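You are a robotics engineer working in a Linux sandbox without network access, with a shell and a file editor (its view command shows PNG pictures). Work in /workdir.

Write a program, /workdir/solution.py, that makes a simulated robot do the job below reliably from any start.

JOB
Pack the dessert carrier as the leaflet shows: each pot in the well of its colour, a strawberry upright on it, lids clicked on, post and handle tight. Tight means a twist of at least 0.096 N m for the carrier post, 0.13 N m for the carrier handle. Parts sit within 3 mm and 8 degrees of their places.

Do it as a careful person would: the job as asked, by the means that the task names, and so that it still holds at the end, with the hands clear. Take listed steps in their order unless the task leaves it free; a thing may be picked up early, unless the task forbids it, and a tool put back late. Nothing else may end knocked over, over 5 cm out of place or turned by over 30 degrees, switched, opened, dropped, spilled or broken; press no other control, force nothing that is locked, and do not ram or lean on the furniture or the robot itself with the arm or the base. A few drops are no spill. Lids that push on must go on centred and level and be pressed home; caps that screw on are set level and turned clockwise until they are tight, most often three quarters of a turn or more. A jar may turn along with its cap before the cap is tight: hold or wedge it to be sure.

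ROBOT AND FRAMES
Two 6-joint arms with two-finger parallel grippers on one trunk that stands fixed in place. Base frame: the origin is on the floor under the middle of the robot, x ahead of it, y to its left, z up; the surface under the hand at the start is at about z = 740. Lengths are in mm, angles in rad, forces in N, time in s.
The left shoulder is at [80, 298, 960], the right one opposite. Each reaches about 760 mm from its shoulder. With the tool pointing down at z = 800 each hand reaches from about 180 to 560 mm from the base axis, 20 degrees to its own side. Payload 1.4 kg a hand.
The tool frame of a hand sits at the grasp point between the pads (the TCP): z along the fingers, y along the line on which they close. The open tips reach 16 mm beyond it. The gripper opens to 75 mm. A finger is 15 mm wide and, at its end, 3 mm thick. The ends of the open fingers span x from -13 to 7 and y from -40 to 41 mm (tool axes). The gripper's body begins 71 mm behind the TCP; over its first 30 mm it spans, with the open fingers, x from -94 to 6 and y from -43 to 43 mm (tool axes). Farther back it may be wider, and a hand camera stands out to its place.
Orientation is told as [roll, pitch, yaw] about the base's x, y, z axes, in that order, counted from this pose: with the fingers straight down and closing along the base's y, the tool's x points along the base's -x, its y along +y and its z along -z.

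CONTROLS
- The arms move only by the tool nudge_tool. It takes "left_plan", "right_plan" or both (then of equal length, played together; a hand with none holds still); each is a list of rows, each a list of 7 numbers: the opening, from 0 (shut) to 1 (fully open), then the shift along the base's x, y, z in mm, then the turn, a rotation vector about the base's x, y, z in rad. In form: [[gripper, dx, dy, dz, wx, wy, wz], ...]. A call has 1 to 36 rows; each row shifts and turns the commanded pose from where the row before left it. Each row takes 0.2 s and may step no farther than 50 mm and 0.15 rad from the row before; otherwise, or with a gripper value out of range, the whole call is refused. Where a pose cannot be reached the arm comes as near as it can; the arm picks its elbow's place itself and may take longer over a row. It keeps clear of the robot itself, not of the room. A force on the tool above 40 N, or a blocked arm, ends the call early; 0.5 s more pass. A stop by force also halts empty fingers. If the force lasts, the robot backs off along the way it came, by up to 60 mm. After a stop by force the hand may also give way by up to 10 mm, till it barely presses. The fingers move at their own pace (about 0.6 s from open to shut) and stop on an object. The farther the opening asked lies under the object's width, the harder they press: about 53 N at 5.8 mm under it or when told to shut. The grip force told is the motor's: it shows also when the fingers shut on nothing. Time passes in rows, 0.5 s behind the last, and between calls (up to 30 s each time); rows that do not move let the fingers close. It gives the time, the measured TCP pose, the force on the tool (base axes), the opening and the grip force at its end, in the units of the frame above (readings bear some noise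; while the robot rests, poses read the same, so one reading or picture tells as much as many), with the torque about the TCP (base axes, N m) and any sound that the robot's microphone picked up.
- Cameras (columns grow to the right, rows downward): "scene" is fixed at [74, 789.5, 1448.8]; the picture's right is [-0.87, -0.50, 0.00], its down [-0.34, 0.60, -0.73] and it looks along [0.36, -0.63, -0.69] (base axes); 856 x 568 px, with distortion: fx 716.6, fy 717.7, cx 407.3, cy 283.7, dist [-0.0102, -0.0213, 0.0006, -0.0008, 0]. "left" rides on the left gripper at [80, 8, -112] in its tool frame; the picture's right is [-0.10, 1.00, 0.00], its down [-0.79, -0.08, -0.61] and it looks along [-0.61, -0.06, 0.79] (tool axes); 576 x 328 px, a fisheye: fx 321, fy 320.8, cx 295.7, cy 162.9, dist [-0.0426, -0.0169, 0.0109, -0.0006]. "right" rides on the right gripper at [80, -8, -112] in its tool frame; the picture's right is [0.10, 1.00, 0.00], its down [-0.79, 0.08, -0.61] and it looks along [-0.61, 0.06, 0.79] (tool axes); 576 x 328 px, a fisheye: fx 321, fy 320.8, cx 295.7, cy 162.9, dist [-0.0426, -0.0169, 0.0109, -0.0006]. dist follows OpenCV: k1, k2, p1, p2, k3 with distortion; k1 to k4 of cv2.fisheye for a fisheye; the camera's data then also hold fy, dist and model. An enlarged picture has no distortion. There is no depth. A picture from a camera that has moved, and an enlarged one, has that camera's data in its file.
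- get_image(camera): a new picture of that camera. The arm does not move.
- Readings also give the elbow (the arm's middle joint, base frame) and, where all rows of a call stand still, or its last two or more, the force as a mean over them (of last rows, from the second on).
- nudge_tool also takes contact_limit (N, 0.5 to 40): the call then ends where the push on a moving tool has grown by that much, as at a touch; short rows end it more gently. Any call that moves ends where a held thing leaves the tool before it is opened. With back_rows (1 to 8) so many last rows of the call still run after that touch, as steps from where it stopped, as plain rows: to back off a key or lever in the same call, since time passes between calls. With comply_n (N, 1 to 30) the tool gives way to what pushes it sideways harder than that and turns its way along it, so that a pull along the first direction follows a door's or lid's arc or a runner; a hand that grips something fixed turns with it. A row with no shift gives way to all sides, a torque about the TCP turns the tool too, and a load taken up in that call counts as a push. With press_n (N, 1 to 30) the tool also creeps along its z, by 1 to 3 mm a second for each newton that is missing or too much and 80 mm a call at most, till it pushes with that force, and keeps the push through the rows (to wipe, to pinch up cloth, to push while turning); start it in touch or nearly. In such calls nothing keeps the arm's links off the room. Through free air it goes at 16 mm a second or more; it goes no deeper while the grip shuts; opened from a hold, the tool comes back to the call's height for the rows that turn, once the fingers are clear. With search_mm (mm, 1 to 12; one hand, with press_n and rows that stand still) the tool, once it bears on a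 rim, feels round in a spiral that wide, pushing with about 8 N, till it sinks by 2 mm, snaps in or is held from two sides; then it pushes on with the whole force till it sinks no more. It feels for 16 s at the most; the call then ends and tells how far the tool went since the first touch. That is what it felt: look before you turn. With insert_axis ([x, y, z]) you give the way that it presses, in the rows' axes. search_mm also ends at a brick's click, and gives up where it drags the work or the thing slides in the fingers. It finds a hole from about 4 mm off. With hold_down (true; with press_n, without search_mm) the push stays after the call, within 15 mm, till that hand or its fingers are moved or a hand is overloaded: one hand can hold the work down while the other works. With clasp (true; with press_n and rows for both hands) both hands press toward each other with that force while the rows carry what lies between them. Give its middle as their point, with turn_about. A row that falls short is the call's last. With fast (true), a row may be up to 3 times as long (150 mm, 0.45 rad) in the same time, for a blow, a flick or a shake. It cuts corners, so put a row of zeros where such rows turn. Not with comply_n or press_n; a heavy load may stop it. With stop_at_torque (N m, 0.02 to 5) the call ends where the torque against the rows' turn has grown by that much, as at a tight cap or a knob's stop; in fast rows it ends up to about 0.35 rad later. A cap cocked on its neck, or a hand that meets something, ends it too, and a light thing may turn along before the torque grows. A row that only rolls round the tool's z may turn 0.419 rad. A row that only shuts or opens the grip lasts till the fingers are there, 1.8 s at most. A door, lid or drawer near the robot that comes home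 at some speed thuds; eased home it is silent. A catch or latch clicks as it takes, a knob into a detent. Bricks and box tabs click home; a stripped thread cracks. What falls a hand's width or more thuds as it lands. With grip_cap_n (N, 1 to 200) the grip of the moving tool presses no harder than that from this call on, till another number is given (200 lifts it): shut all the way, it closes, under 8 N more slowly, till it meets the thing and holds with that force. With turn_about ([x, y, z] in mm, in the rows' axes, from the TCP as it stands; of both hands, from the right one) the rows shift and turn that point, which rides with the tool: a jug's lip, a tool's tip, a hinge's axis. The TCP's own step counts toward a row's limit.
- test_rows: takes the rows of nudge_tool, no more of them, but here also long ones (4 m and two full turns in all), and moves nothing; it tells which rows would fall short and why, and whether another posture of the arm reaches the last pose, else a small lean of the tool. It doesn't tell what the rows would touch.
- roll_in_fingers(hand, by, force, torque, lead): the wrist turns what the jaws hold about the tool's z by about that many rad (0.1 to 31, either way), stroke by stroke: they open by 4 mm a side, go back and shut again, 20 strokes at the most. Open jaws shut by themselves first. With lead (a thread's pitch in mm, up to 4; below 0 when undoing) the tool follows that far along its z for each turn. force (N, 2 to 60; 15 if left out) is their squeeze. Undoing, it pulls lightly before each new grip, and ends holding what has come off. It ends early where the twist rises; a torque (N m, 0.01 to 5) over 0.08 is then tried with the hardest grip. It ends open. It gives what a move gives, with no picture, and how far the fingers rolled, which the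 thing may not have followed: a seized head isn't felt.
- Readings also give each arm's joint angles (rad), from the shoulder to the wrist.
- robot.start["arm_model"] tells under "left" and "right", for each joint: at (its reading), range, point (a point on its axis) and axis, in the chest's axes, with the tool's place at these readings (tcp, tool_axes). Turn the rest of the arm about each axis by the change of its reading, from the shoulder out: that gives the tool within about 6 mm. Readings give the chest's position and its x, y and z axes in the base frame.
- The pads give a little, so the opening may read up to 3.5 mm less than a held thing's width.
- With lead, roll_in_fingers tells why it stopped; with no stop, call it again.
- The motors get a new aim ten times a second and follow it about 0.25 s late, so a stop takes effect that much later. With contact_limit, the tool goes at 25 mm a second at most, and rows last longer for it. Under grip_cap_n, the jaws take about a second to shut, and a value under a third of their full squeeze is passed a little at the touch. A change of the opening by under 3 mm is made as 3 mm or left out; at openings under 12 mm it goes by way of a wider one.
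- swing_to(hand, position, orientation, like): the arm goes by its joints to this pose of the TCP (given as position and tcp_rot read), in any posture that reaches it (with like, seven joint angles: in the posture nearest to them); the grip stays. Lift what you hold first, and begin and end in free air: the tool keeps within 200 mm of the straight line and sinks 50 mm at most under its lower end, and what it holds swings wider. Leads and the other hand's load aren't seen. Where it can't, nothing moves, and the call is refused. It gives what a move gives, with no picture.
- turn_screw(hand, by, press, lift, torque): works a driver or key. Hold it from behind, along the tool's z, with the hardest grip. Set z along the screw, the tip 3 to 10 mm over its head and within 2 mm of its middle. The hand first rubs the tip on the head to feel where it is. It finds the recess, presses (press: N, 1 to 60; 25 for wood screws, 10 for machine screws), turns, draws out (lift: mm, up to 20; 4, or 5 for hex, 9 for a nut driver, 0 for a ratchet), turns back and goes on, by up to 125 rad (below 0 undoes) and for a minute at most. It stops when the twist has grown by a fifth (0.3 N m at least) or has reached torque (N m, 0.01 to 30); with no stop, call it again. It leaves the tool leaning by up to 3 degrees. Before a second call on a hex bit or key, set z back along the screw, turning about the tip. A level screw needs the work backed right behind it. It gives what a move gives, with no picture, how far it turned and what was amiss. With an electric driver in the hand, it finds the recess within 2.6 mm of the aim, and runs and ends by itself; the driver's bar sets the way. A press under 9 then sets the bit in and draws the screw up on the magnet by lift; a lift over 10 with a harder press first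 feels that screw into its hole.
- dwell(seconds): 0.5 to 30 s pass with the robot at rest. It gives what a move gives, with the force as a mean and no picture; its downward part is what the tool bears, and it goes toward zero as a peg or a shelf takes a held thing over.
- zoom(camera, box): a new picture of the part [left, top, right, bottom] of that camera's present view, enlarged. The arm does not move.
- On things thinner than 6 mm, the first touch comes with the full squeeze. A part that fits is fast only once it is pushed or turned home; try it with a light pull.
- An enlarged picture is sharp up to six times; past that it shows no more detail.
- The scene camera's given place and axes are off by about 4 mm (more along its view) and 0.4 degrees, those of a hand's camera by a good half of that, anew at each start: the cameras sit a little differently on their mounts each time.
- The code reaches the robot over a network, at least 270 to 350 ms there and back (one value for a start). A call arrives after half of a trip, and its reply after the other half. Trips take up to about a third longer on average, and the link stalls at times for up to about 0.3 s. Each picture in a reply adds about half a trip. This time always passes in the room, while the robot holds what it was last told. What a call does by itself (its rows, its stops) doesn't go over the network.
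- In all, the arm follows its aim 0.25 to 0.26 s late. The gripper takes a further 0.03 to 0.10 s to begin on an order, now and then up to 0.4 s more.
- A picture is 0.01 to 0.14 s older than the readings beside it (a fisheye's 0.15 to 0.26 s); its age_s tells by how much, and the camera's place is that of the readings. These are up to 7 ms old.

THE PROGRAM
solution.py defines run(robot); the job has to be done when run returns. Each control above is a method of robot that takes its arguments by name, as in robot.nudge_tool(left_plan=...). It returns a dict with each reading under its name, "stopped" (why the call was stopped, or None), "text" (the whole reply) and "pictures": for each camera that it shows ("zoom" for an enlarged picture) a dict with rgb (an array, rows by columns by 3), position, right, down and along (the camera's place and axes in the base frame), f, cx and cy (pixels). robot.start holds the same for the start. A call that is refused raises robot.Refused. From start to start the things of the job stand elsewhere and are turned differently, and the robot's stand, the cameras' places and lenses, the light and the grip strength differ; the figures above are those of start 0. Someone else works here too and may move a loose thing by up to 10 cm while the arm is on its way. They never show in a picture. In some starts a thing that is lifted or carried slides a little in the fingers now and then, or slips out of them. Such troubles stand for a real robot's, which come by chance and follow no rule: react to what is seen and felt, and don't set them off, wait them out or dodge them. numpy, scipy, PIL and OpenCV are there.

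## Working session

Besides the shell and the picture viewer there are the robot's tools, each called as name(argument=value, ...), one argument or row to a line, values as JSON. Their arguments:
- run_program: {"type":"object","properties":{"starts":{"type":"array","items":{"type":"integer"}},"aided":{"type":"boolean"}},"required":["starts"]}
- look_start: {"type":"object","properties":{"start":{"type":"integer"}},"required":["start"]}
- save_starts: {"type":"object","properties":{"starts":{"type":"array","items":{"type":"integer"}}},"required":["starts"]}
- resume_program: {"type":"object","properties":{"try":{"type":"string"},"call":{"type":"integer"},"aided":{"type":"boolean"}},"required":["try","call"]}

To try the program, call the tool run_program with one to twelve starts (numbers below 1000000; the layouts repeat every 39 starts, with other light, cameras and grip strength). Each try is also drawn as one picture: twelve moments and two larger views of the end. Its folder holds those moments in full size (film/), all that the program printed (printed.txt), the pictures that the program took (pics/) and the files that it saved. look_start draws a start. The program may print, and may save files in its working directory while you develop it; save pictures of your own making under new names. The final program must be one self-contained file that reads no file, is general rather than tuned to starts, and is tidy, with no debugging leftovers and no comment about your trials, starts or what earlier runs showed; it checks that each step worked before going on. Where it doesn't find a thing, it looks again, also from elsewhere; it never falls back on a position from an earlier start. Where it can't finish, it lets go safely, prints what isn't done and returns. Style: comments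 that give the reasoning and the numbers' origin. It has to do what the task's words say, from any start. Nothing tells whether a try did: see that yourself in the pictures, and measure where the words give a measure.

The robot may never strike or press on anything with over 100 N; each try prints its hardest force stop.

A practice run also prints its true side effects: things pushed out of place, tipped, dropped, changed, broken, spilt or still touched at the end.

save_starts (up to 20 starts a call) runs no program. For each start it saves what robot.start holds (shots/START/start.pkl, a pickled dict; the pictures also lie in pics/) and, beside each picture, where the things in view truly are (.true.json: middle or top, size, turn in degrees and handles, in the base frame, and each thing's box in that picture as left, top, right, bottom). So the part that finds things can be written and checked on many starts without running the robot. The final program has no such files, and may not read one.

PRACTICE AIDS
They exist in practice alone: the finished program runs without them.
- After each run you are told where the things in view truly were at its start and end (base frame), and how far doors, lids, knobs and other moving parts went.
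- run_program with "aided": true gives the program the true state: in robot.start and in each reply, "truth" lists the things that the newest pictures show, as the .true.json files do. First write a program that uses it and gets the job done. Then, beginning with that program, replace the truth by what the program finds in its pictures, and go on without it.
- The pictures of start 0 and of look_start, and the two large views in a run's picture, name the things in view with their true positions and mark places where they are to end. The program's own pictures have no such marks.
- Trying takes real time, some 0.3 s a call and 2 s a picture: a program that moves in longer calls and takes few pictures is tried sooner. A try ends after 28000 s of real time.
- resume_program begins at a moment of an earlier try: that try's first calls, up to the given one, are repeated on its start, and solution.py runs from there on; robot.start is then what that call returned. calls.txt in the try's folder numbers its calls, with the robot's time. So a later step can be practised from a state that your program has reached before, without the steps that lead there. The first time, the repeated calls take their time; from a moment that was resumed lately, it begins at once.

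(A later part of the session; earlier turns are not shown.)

run_program(
  starts=[390,391,392,393,394,395,396,397,398,399],
  aided=false,
)

```text
start 390: the program ran to its end; ended at 2373 s after 1076 calls; force stops 0; side effects: none; picture: runs/054_start390/film.png
truly, at the start (base frame, mm): carrier base middle [488.0, 64.0, 754.0], turned -92.0 degrees; strawberry fluff pot middle [663.0, 312.0, 770.0], turned -180.0 degrees; small strawberry middle [439.0, 270.0, 755.0], turned -127.0 degrees; lemon fluff pot middle [571.0, 352.0, 770.0], turned -135.0 degrees; small strawberry middle [432.0, 215.0, 755.0], turned -5.0 degrees; chocolate fluff pot middle [645.0, 6.0, 770.0], turned 83.0 degrees; small strawberry middle [565.0, 448.0, 755.0], turned -69.0 degrees; blueberry fluff pot middle [357.0, 500.0, 770.0], turned -40.0 degrees; small strawberry middle [318.0, 46.0, 755.0], turned -50.0 degrees; cool pack middle [485.0, 478.0, 774.0], turned 92.0 degrees; keeper disc middle [699.0, -265.0, 749.0], turned -178.0 degrees; dome lid middle [324.0, -103.0, 759.0], turned -53.0 degrees; dome lid middle [561.0, -159.0, 759.0], turned -169.0 degrees; dome lid middle [437.0, -160.0, 759.0], turned 138.0 degrees; dome lid middle [329.0, -231.0, 759.0], turned -142.0 degrees; carrier post middle [338.0, -329.0, 808.0], turned -96.0 degrees
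truly, at the end (base frame, mm): carrier base middle [367.0, 42.0, 754.0], turned -91.0 degrees; strawberry fluff pot middle [321.0, 91.0, 785.0], turned 128.0 degrees; small strawberry middle [320.0, -3.0, 822.0], turned -84.0 degrees; lemon fluff pot middle [318.0, -4.0, 785.0], turned -106.0 degrees; small strawberry middle [321.0, 91.0, 822.0], turned -31.0 degrees; chocolate fluff pot middle [412.0, -6.0, 785.0], turned 173.0 degrees; small strawberry middle [411.0, -6.0, 822.0], turned -59.0 degrees; blueberry fluff pot middle [415.0, 88.0, 785.0], turned 159.0 degrees; small strawberry middle [418.0, 87.0, 822.0], turned -99.0 degrees; cool pack middle [366.0, 43.0, 789.0], turned 30.0 degrees; keeper disc middle [367.0, 42.0, 855.0], turned -150.0 degrees; dome lid middle [321.0, 91.0, 826.0], turned -33.0 degrees; dome lid middle [415.0, 88.0, 826.0], turned -103.0 degrees; dome lid middle [318.0, -4.0, 826.0], turned 167.0 degrees; dome lid middle [412.0, -6.0, 826.0], turned -54.0 degrees; carrier handle middle [367.0, 42.0, 886.0], turned -101.0 degrees
The carrier is packed.

start 391: the program ran to its end; ended at 2807 s after 1229 calls; force stops 0; side effects: none; picture: runs/054_start391/film.png
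truly, at the start (base frame, mm): carrier base middle [363.0, 88.0, 754.0], turned -88.0 degrees; strawberry fluff pot middle [248.0, 574.0, 770.0], turned -8.0 degrees; small strawberry middle [389.0, 510.0, 755.0], turned -51.0 degrees; lemon fluff pot middle [524.0, 298.0, 770.0], turned 71.0 degrees; small strawberry middle [347.0, 458.0, 755.0], turned 175.0 degrees; chocolate fluff pot middle [410.0, 253.0, 770.0], turned -18.0 degrees; small strawberry middle [350.0, 345.0, 755.0], turned 62.0 degrees; blueberry fluff pot middle [529.0, 105.0, 770.0], turned 41.0 degrees; small strawberry middle [210.0, 177.0, 755.0], turned 49.0 degrees; cool pack middle [462.0, 442.0, 774.0], turned 11.0 degrees; keeper disc middle [497.0, -133.0, 749.0], turned -91.0 degrees; dome lid middle [241.0, -150.0, 759.0], turned -69.0 degrees; dome lid middle [240.0, -378.0, 759.0], turned 10.0 degrees; dome lid middle [356.0, -84.0, 759.0], turned -95.0 degrees; dome lid middle [200.0, 89.0, 759.0], turned -36.0 degrees; carrier post middle [244.0, -271.0, 808.0], turned -90.0 degrees
truly, at the end (base frame, mm): carrier base middle [363.0, 88.0, 754.0], turned -88.0 degrees; strawberry fluff pot middle [314.0, 134.0, 785.0], turned -116.0 degrees; small strawberry middle [314.0, 134.0, 822.0], turned -128.0 degrees; lemon fluff pot middle [317.0, 40.0, 785.0], turned -2.0 degrees; small strawberry middle [317.0, 40.0, 822.0], turned 120.0 degrees; chocolate fluff pot middle [411.0, 42.0, 785.0], turned -16.0 degrees; small strawberry middle [410.0, 41.0, 822.0], turned 116.0 degrees; blueberry fluff pot middle [409.0, 137.0, 785.0], turned -49.0 degrees; cool pack middle [362.0, 89.0, 789.0], turned -68.0 degrees; keeper disc middle [362.0, 88.0, 855.0], turned -60.0 degrees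; dome lid middle [409.0, 137.0, 826.0], turned 121.0 degrees; dome lid middle [411.0, 42.0, 826.0], turned 164.0 degrees; dome lid middle [317.0, 40.0, 826.0], turned -83.0 degrees; dome lid middle [314.0, 134.0, 826.0], turned -64.0 degrees; carrier handle middle [363.0, 88.0, 886.0], turned -173.0 degrees; fruit slate middle [244.0, 375.0, 743.0], turned -90.0 degrees
The carrier is packed.

start 392: the program ran to its end; ended at 2790 s after 1242 calls; force stops 0; side effects: fc berry2 broken; picture: runs/054_start392/film.png
truly, at the start (base frame, mm): carrier base middle [466.0, -43.0, 754.0], turned -87.0 degrees; strawberry fluff pot middle [619.0, -35.0, 770.0], turned 166.0 degrees; small strawberry middle [630.0, 261.0, 755.0], turned 112.0 degrees; lemon fluff pot middle [481.0, 231.0, 770.0], turned -100.0 degrees; small strawberry middle [315.0, 45.0, 755.0], turned -132.0 degrees; chocolate fluff pot middle [471.0, 122.0, 770.0], turned 20.0 degrees; small strawberry middle [511.0, 346.0, 755.0], turned -56.0 degrees; blueberry fluff pot middle [460.0, 420.0, 770.0], turned -91.0 degrees; small strawberry middle [297.0, -89.0, 755.0], turned -156.0 degrees; cool pack middle [611.0, 172.0, 774.0], turned -132.0 degrees; keeper disc middle [588.0, -255.0, 749.0], turned -91.0 degrees; dome lid middle [328.0, -236.0, 759.0], turned 174.0 degrees; dome lid middle [382.0, -541.0, 759.0], turned -159.0 degrees; dome lid middle [639.0, -119.0, 759.0], turned 0.0 degrees; dome lid middle [450.0, -322.0, 759.0], turned -73.0 degrees; carrier post middle [344.0, -420.0, 808.0], turned -90.0 degrees
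truly, at the end (base frame, mm): carrier base middle [416.0, -92.0, 754.0], turned -87.0 degrees; strawberry fluff pot middle [366.0, -48.0, 785.0], turned 167.0 degrees; lemon fluff pot middle [371.0, -143.0, 785.0], turned 173.0 degrees; small strawberry middle [372.0, -143.0, 822.0], turned 151.0 degrees; chocolate fluff pot middle [466.0, -137.0, 785.0], turned 85.0 degrees; small strawberry middle [367.0, -48.0, 822.0], turned -106.0 degrees; blueberry fluff pot middle [460.0, -43.0, 785.0], turned -102.0 degrees; small strawberry middle [460.0, -43.0, 822.0], turned -78.0 degrees; cool pack middle [416.0, -93.0, 789.0], turned -170.0 degrees; keeper disc middle [416.0, -93.0, 855.0], turned -60.0 degrees; dome lid middle [460.0, -43.0, 826.0], turned -123.0 degrees; dome lid middle [366.0, -48.0, 826.0], turned -56.0 degrees; dome lid middle [466.0, -137.0, 826.0], turned 72.0 degrees; dome lid middle [371.0, -143.0, 826.0], turned -30.0 degrees; carrier handle middle [416.0, -92.0, 886.0], turned 99.0 degrees; drying board middle [414.0, -420.0, 750.0], turned -90.0 degrees
The carrier is packed.

start 393: the program ran to its end; ended at 2013 s after 858 calls; force stops 0; side effects: none; picture: runs/054_start393/film.png
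truly, at the start (base frame, mm): carrier base middle [500.0, 105.0, 754.0], turned -64.0 degrees; strawberry fluff pot middle [319.0, 210.0, 770.0], turned -65.0 degrees; small strawberry middle [463.0, 410.0, 755.0], turned 5.0 degrees; lemon fluff pot middle [586.0, 415.0, 770.0], turned -20.0 degrees; small strawberry middle [298.0, 142.0, 755.0], turned -14.0 degrees; chocolate fluff pot middle [484.0, 312.0, 770.0], turned -15.0 degrees; small strawberry middle [299.0, 565.0, 755.0], turned -97.0 degrees; blueberry fluff pot middle [601.0, 311.0, 770.0], turned -80.0 degrees; small strawberry middle [329.0, 476.0, 761.0], turned 24.0 degrees; cool pack middle [462.0, 529.0, 774.0], turned -80.0 degrees; keeper disc middle [566.0, -146.0, 749.0], turned -91.0 degrees; dome lid middle [292.0, 31.0, 759.0], turned 142.0 degrees; dome lid middle [237.0, -63.0, 759.0], turned 92.0 degrees; dome lid middle [526.0, -312.0, 759.0], turned 47.0 degrees; dome lid middle [381.0, -112.0, 759.0], turned -122.0 degrees; carrier post middle [294.0, -270.0, 808.0], turned -90.0 degrees
truly, at the end (base frame, mm): carrier base middle [352.0, 34.0, 754.0], turned -64.0 degrees; strawberry fluff pot middle [289.0, 56.0, 785.0], turned -69.0 degrees; lemon fluff pot middle [329.0, -30.0, 785.0], turned -115.0 degrees; small strawberry middle [414.0, 12.0, 822.0], turned -63.0 degrees; chocolate fluff pot middle [414.0, 11.0, 785.0], turned -70.0 degrees; small strawberry middle [330.0, -29.0, 822.0], turned -150.0 degrees; blueberry fluff pot middle [373.0, 96.0, 785.0], turned -166.0 degrees; small strawberry middle [290.0, 56.0, 822.0], turned -107.0 degrees; cool pack middle [351.0, 34.0, 789.0], turned -154.0 degrees; keeper disc middle [351.0, 33.0, 855.0], turned -65.0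 degrees; dome lid middle [289.0, 56.0, 826.0], turned -162.0 degrees; dome lid middle [414.0, 11.0, 826.0], turned 87.0 degrees; dome lid middle [329.0, -30.0, 826.0], turned 112.0 degrees; carrier handle middle [352.0, 34.0, 886.0], turned 178.0 degrees; fruit slate middle [306.0, 381.0, 743.0], turned -99.0 degrees; drying board middle [364.0, -270.0, 750.0], turned -90.0 degrees
The carrier is packed.

start 394: the program ran to its end; ended at 2468 s after 1056 calls; force stops 0; side effects: none; picture: runs/054_start394/film.png
truly, at the start (base frame, mm): carrier base middle [444.0, -79.0, 754.0], turned -90.0 degrees; strawberry fluff pot middle [515.0, 329.0, 770.0], turned 149.0 degrees; small strawberry middle [530.0, 203.0, 755.0], turned 131.0 degrees; lemon fluff pot middle [465.0, 111.0, 770.0], turned -95.0 degrees; small strawberry middle [390.0, 86.0, 755.0], turned -84.0 degrees; chocolate fluff pot middle [573.0, 77.0, 770.0], turned 134.0 degrees; small strawberry middle [437.0, 307.0, 755.0], turned 42.0 degrees; blueberry fluff pot middle [647.0, 340.0, 770.0], turned -160.0 degrees; small strawberry middle [447.0, 174.0, 755.0], turned -17.0 degrees; cool pack middle [735.0, 201.0, 774.0], turned -94.0 degrees; keeper disc middle [584.0, -275.0, 749.0], turned -90.0 degrees; dome lid middle [279.0, 22.0, 759.0], turned -42.0 degrees; dome lid middle [355.0, -522.0, 759.0], turned -14.0 degrees; dome lid middle [289.0, -151.0, 759.0], turned 142.0 degrees; dome lid middle [329.0, -249.0, 759.0], turned -77.0 degrees; carrier post middle [332.0, -409.0, 808.0], turned -94.0 degrees
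truly, at the end (base frame, mm): carrier base middle [369.0, -46.0, 754.0], turned -90.0 degrees; strawberry fluff pot middle [322.0, 1.0, 785.0], turned 88.0 degrees; small strawberry middle [417.0, -94.0, 822.0], turned 67.0 degrees; lemon fluff pot middle [321.0, -93.0, 785.0], turned -36.0 degrees; chocolate fluff pot middle [415.0, -93.0, 785.0], turned 84.0 degrees; small strawberry middle [322.0, 1.0, 822.0], turned -30.0 degrees; small strawberry middle [322.0, -93.0, 822.0], turned 23.0 degrees; cool pack middle [368.0, -46.0, 789.0], turned 174.0 degrees; keeper disc middle [368.0, -47.0, 855.0], turned -52.0 degrees; dome lid middle [415.0, -93.0, 826.0], turned -70.0 degrees; dome lid middle [416.0, 1.0, 826.0], turned 16.0 degrees; dome lid middle [322.0, 1.0, 826.0], turned 150.0 degrees; dome lid middle [321.0, -93.0, 826.0], turned -46.0 degrees; carrier handle middle [369.0, -46.0, 886.0], turned -96.0 degrees; drying board middle [402.0, -415.0, 750.0], turned -94.0 degrees; fruit slate middle [344.0, 225.0, 743.0], turned -90.0 degrees
The carrier is packed.

start 395: the program ran to its end; ended at 3307 s after 1427 calls; force stops 0; side effects: none; picture: runs/054_start395/film.png
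truly, at the start (base frame, mm): carrier base middle [443.0, 56.0, 754.0], turned -149.0 degrees; strawberry fluff pot middle [251.0, 124.0, 770.0], turned -115.0 degrees; small strawberry middle [482.0, 381.0, 755.0], turned 89.0 degrees; lemon fluff pot middle [365.0, 304.0, 770.0], turned -156.0 degrees; small strawberry middle [181.0, 99.0, 755.0], turned -2.0 degrees; chocolate fluff pot middle [638.0, 263.0, 770.0], turned 120.0 degrees; small strawberry middle [378.0, 395.0, 755.0], turned 27.0 degrees; blueberry fluff pot middle [297.0, 549.0, 770.0], turned -140.0 degrees; small strawberry middle [299.0, 314.0, 750.0], turned -93.0 degrees; cool pack middle [481.0, 453.0, 774.0], turned -54.0 degrees; keeper disc middle [471.0, -180.0, 749.0], turned -96.0 degrees; dome lid middle [348.0, -418.0, 759.0], turned -135.0 degrees; dome lid middle [213.0, -234.0, 759.0], turned -94.0 degrees; dome lid middle [242.0, 34.0, 759.0], turned 176.0 degrees; dome lid middle [253.0, -139.0, 759.0], turned -108.0 degrees; carrier post middle [244.0, -324.0, 808.0], turned -90.0 degrees
truly, at the end (base frame, mm): carrier base middle [356.0, 31.0, 754.0], turned -149.0 degrees; strawberry fluff pot middle [371.0, 95.0, 785.0], turned 94.0 degrees; small strawberry middle [291.0, 47.0, 822.0], turned -9.0 degrees; lemon fluff pot middle [291.0, 47.0, 785.0], turned 171.0 degrees; small strawberry middle [340.0, -35.0, 822.0], turned -155.0 degrees; chocolate fluff pot middle [340.0, -34.0, 785.0], turned 162.0 degrees; blueberry fluff pot middle [421.0, 16.0, 785.0], turned 122.0 degrees; cool pack middle [355.0, 31.0, 789.0], turned -112.0 degrees; keeper disc middle [356.0, 30.0, 855.0], turned -62.0 degrees; dome lid middle [421.0, 16.0, 826.0], turned -7.0 degrees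; dome lid middle [340.0, -34.0, 826.0], turned -23.0 degrees; dome lid middle [371.0, 95.0, 826.0], turned 117.0 degrees; dome lid middle [291.0, 47.0, 826.0], turned -57.0 degrees; carrier handle middle [356.0, 31.0, 886.0], turned -155.0 degrees; fruit slate middle [222.0, 333.0, 743.0], turned -89.0 degrees; drying board middle [314.0, -323.0, 750.0], turned -90.0 degrees
The carrier is packed.

start 396: the program ran to its end; ended at 2105 s after 931 calls; force stops 0; side effects: none; picture: runs/054_start396/film.png
truly, at the start (base frame, mm): carrier base middle [477.0, 65.0, 754.0], turned -123.0 degrees; strawberry fluff pot middle [377.0, 295.0, 770.0], turned 27.0 degrees; small strawberry middle [396.0, 419.0, 755.0], turned 132.0 degrees; lemon fluff pot middle [291.0, 491.0, 770.0], turned 99.0 degrees; small strawberry middle [291.0, 183.0, 755.0], turned 1.0 degrees; chocolate fluff pot middle [603.0, 390.0, 770.0], turned -80.0 degrees; small strawberry middle [277.0, 122.0, 755.0], turned -86.0 degrees; blueberry fluff pot middle [497.0, 513.0, 770.0], turned -109.0 degrees; small strawberry middle [259.0, 415.0, 761.0], turned -7.0 degrees; cool pack middle [546.0, 270.0, 774.0], turned -29.0 degrees; keeper disc middle [543.0, -188.0, 749.0], turned -89.0 degrees; dome lid middle [284.0, -124.0, 759.0], turned -122.0 degrees; dome lid middle [289.0, -226.0, 759.0], turned -160.0 degrees; dome lid middle [289.0, -18.0, 759.0], turned -104.0 degrees; dome lid middle [387.0, -132.0, 759.0], turned -32.0 degrees; carrier post middle [372.0, -330.0, 808.0], turned -91.0 degrees
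truly, at the end (base frame, mm): carrier base middle [391.0, 78.0, 754.0], turned -123.0 degrees; strawberry fluff pot middle [377.0, 143.0, 785.0], turned -37.0 degrees; small strawberry middle [325.0, 63.0, 822.0], turned 52.0 degrees; lemon fluff pot middle [326.0, 64.0, 785.0], turned 46.0 degrees; chocolate fluff pot middle [404.0, 12.0, 785.0], turned -145.0 degrees; small strawberry middle [405.0, 13.0, 822.0], turned -132.0 degrees; blueberry fluff pot middle [457.0, 91.0, 785.0], turned -156.0 degrees; cool pack middle [391.0, 77.0, 789.0], turned -63.0 degrees; keeper disc middle [391.0, 77.0, 855.0], turned -54.0 degrees; dome lid middle [404.0, 12.0, 826.0], turned -124.0 degrees; dome lid middle [326.0, 64.0, 826.0], turned -36.0 degrees; carrier handle middle [391.0, 78.0, 886.0], turned -152.0 degrees; fruit slate middle [271.0, 332.0, 743.0], turned -91.0 degrees; drying board middle [441.0, -331.0, 750.0], turned -91.0 degrees
The carrier is packed.

start 397: the program ran to its end; ended at 2133 s after 936 calls; force stops 0; side effects: none; picture: runs/054_start397/film.png
truly, at the start (base frame, mm): carrier base middle [424.0, 50.0, 754.0], turned -90.0 degrees; strawberry fluff pot middle [381.0, 239.0, 770.0], turned -172.0 degrees; small strawberry middle [337.0, 533.0, 755.0], turned 42.0 degrees; lemon fluff pot middle [561.0, 241.0, 770.0], turned 179.0 degrees; small strawberry middle [227.0, 372.0, 755.0], turned -117.0 degrees; chocolate fluff pot middle [425.0, 464.0, 770.0], turned 52.0 degrees; small strawberry middle [581.0, 155.0, 755.0], turned 17.0 degrees; blueberry fluff pot middle [530.0, 373.0, 770.0], turned 58.0 degrees; small strawberry middle [290.0, 172.0, 755.0], turned 81.0 degrees; cool pack middle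 [397.0, 375.0, 774.0], turned 3.0 degrees; keeper disc middle [534.0, -175.0, 749.0], turned -90.0 degrees; dome lid middle [365.0, -109.0, 759.0], turned -88.0 degrees; dome lid middle [364.0, -189.0, 759.0], turned -3.0 degrees; dome lid middle [262.0, 66.0, 759.0], turned -27.0 degrees; dome lid middle [270.0, -70.0, 759.0], turned -167.0 degrees; carrier post middle [355.0, -320.0, 808.0], turned -97.0 degrees
truly, at the end (base frame, mm): carrier base middle [399.0, 51.0, 754.0], turned -90.0 degrees; strawberry fluff pot middle [351.0, 99.0, 785.0], turned 157.0 degrees; small strawberry middle [352.0, 4.0, 822.0], turned -28.0 degrees; lemon fluff pot middle [352.0, 4.0, 785.0], turned -161.0 degrees; chocolate fluff pot middle [445.0, 4.0, 785.0], turned 23.0 degrees; small strawberry middle [444.0, 2.0, 822.0], turned 73.0 degrees; cool pack middle [398.0, 51.0, 789.0], turned -47.0 degrees; keeper disc middle [398.0, 51.0, 855.0], turned -60.0 degrees; dome lid middle [352.0, 4.0, 826.0], turned -80.0 degrees; dome lid middle [445.0, 4.0, 826.0], turned 68.0 degrees; dome lid middle [351.0, 99.0, 826.0], turned -47.0 degrees; carrier handle middle [399.0, 51.0, 886.0], turned -159.0 degrees; fruit slate middle [294.0, 325.0, 743.0], turned -90.0 degrees; drying board middle [425.0, -328.0, 750.0], turned -97.0 degrees
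The carrier is packed.

start 398: the program ran to its end; ended at 2261 s after 982 calls; force stops 0; side effects: none; picture: runs/054_start398/film.png
truly, at the start (base frame, mm): carrier base middle [375.0, -35.0, 754.0], turned -55.0 degrees; strawberry fluff pot middle [319.0, 392.0, 770.0], turned 106.0 degrees; small strawberry middle [405.0, 167.0, 755.0], turned 113.0 degrees; lemon fluff pot middle [532.0, 290.0, 770.0], turned -57.0 degrees; small strawberry middle [331.0, 208.0, 761.0], turned -43.0 degrees; chocolate fluff pot middle [530.0, 202.0, 770.0], turned 109.0 degrees; small strawberry middle [406.0, 347.0, 755.0], turned 98.0 degrees; blueberry fluff pot middle [566.0, 83.0, 770.0], turned -14.0 degrees; small strawberry middle [240.0, 144.0, 755.0], turned 15.0 degrees; cool pack middle [466.0, 431.0, 774.0], turned -56.0 degrees; keeper disc middle [560.0, -286.0, 749.0], turned -91.0 degrees; dome lid middle [241.0, -230.0, 759.0], turned 107.0 degrees; dome lid middle [282.0, -340.0, 759.0], turned -97.0 degrees; dome lid middle [380.0, -216.0, 759.0], turned -90.0 degrees; dome lid middle [405.0, -320.0, 759.0], turned 50.0 degrees; carrier post middle [358.0, -481.0, 808.0], turned -71.0 degrees
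truly, at the end (base frame, mm): carrier base middle [375.0, -35.0, 754.0], turned -55.0 degrees; strawberry fluff pot middle [309.0, -24.0, 785.0], turned 56.0 degrees; small strawberry middle [309.0, -25.0, 822.0], turned 50.0 degrees; lemon fluff pot middle [363.0, -101.0, 785.0], turned -112.0 degrees; chocolate fluff pot middle [440.0, -47.0, 785.0], turned 74.0 degrees; blueberry fluff pot middle [385.0, 30.0, 785.0], turned -79.0 degrees; small strawberry middle [363.0, -100.0, 822.0], turned 22.0 degrees; cool pack middle [374.0, -35.0, 789.0], turned -121.0 degrees; keeper disc middle [374.0, -35.0, 855.0], turned -60.0 degrees; dome lid middle [440.0, -47.0, 826.0], turned -98.0 degrees; dome lid middle [385.0, 30.0, 826.0], turned -21.0 degrees; dome lid middle [363.0, -101.0, 826.0], turned -36.0 degrees; dome lid middle [309.0, -24.0, 826.0], turned 55.0 degrees; carrier handle middle [375.0, -35.0, 886.0], turned -81.0 degrees; drying board middle [424.0, -457.0, 750.0], turned -71.0 degrees; fruit slate middle [294.0, 225.0, 743.0], turned -90.0 degrees
The carrier is packed.

start 399: the program ran to its end; ended at 2127 s after 939 calls; force stops 0; side effects: none; picture: runs/054_start399/film.png
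truly, at the start (base frame, mm): carrier base middle [410.0, -34.0, 754.0], turned -93.0 degrees; strawberry fluff pot middle [559.0, 314.0, 770.0], turned -58.0 degrees; small strawberry middle [572.0, 199.0, 755.0], turned 103.0 degrees; lemon fluff pot middle [412.0, 286.0, 770.0], turned -98.0 degrees; small strawberry middle [267.0, 46.0, 755.0], turned 15.0 degrees; chocolate fluff pot middle [581.0, 18.0, 770.0], turned -57.0 degrees; small strawberry middle [517.0, 229.0, 755.0], turned -72.0 degrees; blueberry fluff pot middle [431.0, 171.0, 770.0], turned 113.0 degrees; small strawberry middle [230.0, 244.0, 755.0], turned -111.0 degrees; cool pack middle [418.0, 378.0, 774.0], turned -96.0 degrees; keeper disc middle [541.0, -260.0, 749.0], turned -89.0 degrees; dome lid middle [251.0, -215.0, 759.0], turned -32.0 degrees; dome lid middle [390.0, -264.0, 759.0], turned 125.0 degrees; dome lid middle [265.0, -333.0, 759.0], turned -31.0 degrees; dome lid middle [592.0, -95.0, 759.0], turned -9.0 degrees; carrier post middle [356.0, -434.0, 808.0], turned -104.0 degrees
truly, at the end (base frame, mm): carrier base middle [383.0, -59.0, 754.0], turned -93.0 degrees; strawberry fluff pot middle [339.0, -9.0, 785.0], turned -111.0 degrees; small strawberry middle [428.0, -112.0, 822.0], turned 61.0 degrees; lemon fluff pot middle [334.0, -104.0, 785.0], turned -60.0 degrees; small strawberry middle [434.0, -14.0, 822.0], turned -135.0 degrees; chocolate fluff pot middle [428.0, -109.0, 785.0], turned -80.0 degrees; small strawberry middle [335.0, -103.0, 822.0], turned -66.0 degrees; blueberry fluff pot middle [433.0, -14.0, 785.0], turned -11.0 degrees; small strawberry middle [338.0, -10.0, 822.0], turned -17.0 degrees; cool pack middle [383.0, -58.0, 789.0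], turned -158.0 degrees; keeper disc middle [383.0, -60.0, 855.0], turned -53.0 degrees; dome lid middle [339.0, -9.0, 826.0], turned 6.0 degrees; dome lid middle [334.0, -104.0, 826.0], turned 152.0 degrees; dome lid middle [433.0, -14.0, 826.0], turned 26.0 degrees; dome lid middle [428.0, -109.0, 826.0], turned 98.0 degrees; carrier handle middle [383.0, -59.0, 886.0], turned 99.0 degrees
The carrier is packed.
```

```bash
cd /workdir; ls runs/054_start390 | head; ls runs/054_start390/pics | grep -v -E '_(left|right|scene)\.(png|json)$' | head; cmp solution.py runs/054_start390/solution.py && echo same; grep -n -i -E "DEV|pickle|open\(" solution.py | head
python3 - <<'E'
import cv2, numpy as np
ims=[cv2.imread(f'runs/054_start{s}/film.png')[600:1000] for s in (390,392,399)]
cv2.imwrite('v/a.png',np.vstack(ims))
E
grep -v -E "nudge_tool|get_image" runs/054_start392/calls.txt | tr '\n' ';' | cut -c1-600
```

```text
calls.txt
film
film.png
pics
printed.txt
solution.py
same
184 462.4 s swing_to;185 463.4 s swing_to;198 488.7 s swing_to;199 489.8 s swing_to;322 740.3 s swing_to;323 741.4 s swing_to;890 1972.0 s swing_to;891 1973.0 s swing_to;901 1991.5 s swing_to;902 1992.5 s swing_to;964 2148.7 s swing_to;965 2149.8 s swing_to;978 2170.0 s swing_to;979 2171.1 s swing_to;993 2197.7 s swing_to;994 2199.0 s swing_to;1008 2231.9 s swing_to;1009 2232.9 s swing_to;1038 2303.2 s swing_to;1039 2304.3 s swing_to;1052 2324.3 s swing_to;1053 2325.3 s swing_to;1066 2349.2 s swing_to;1067 2350.2 s swing_to;1081 2381.7 s swing_to;1082 2382.7 s swing_to;1192 2670.4 s swing_to;1
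```

View /workdir/v/a.png

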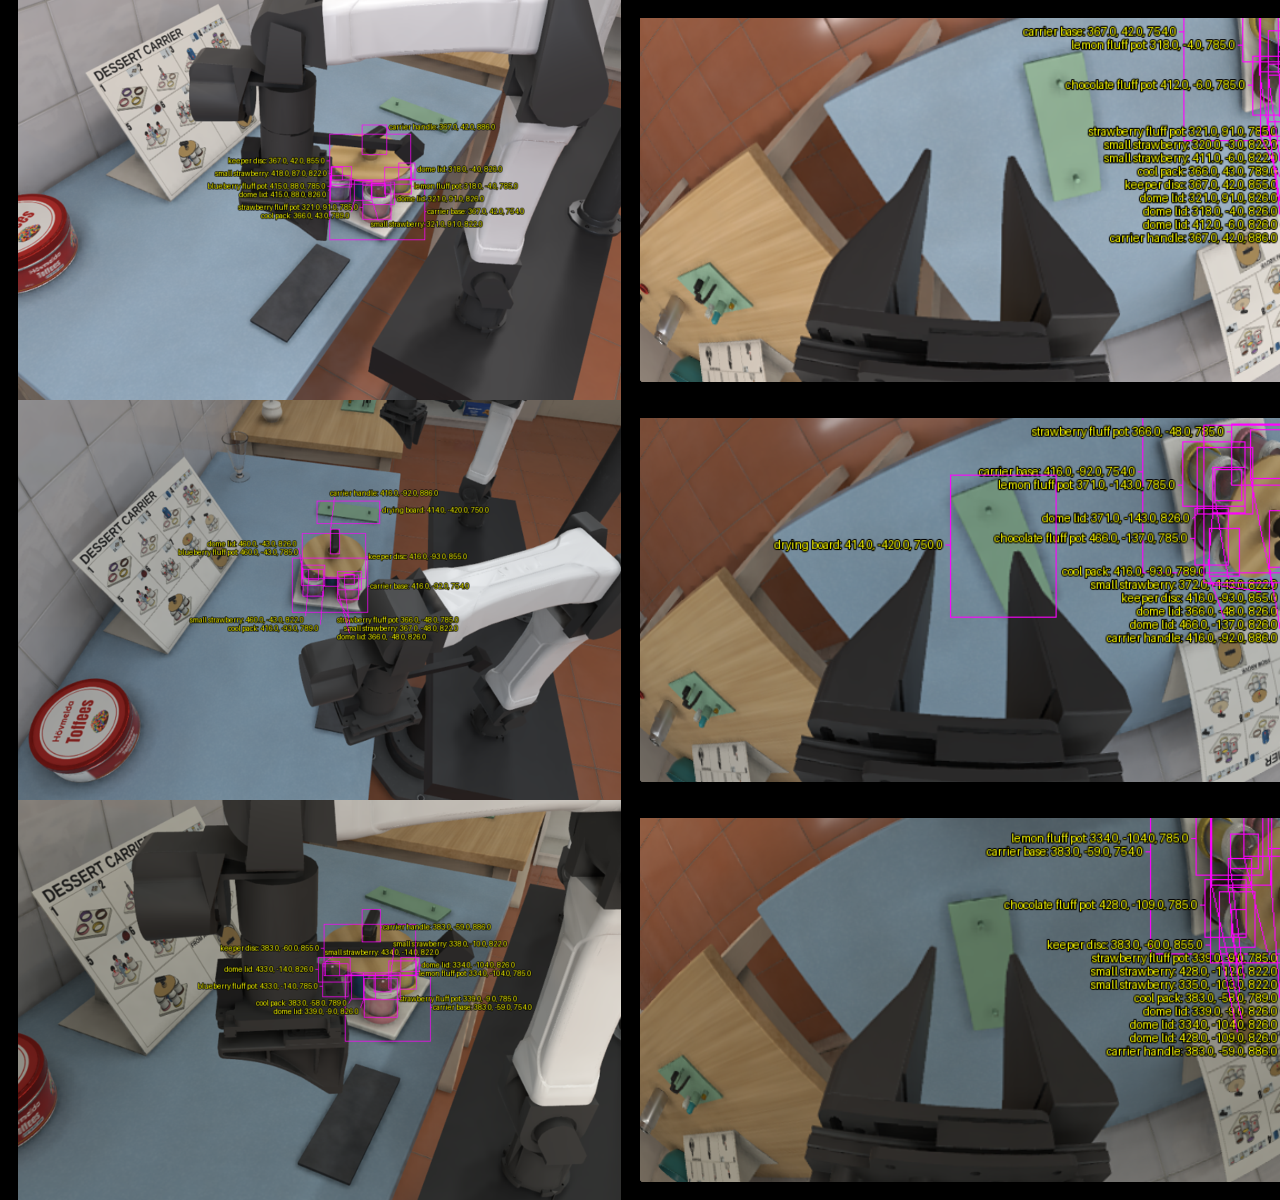

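View /workdir/runs/054_start392/film.png

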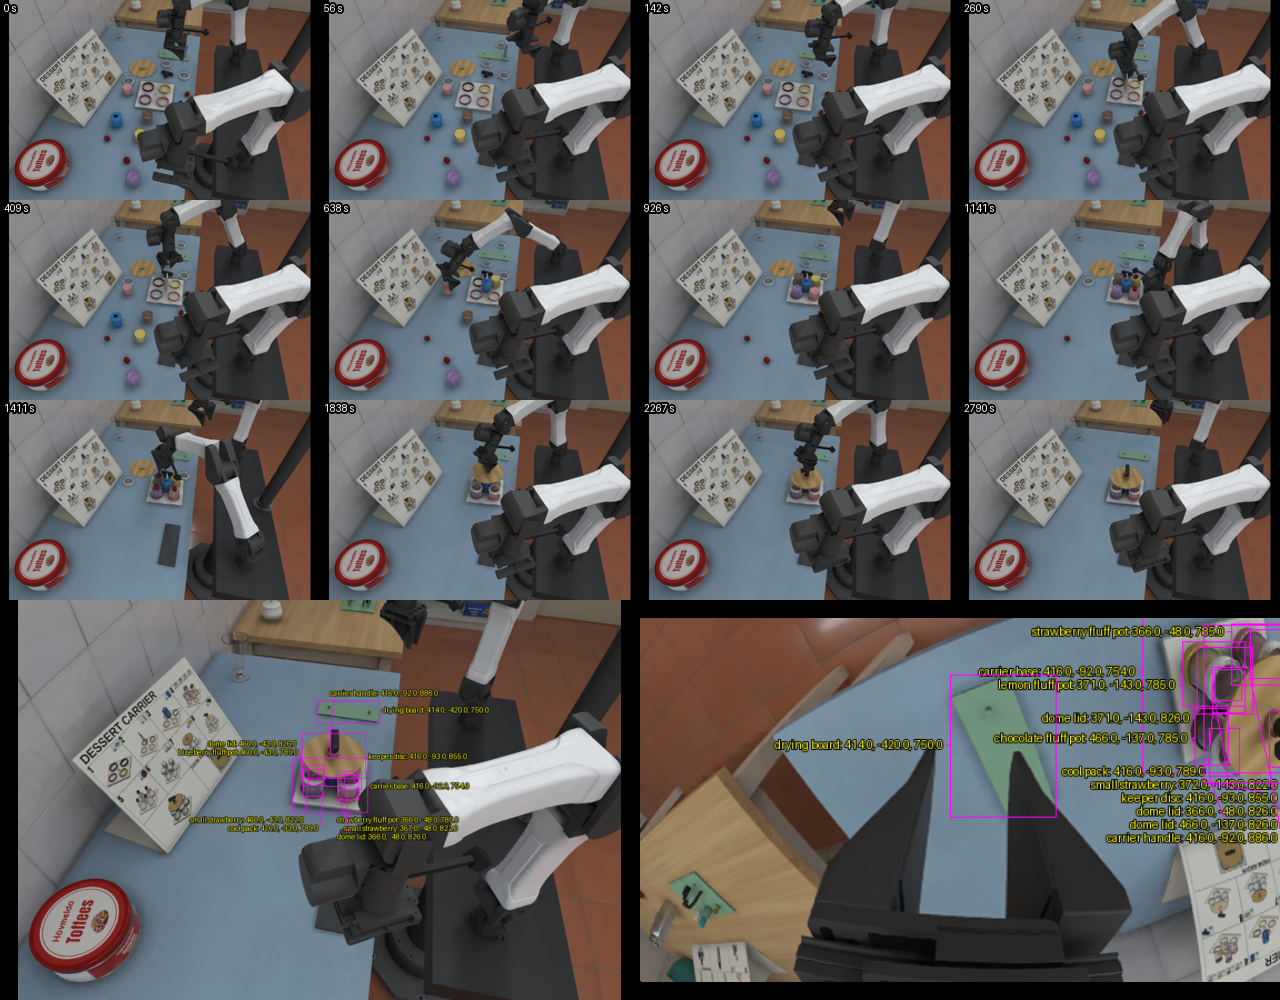

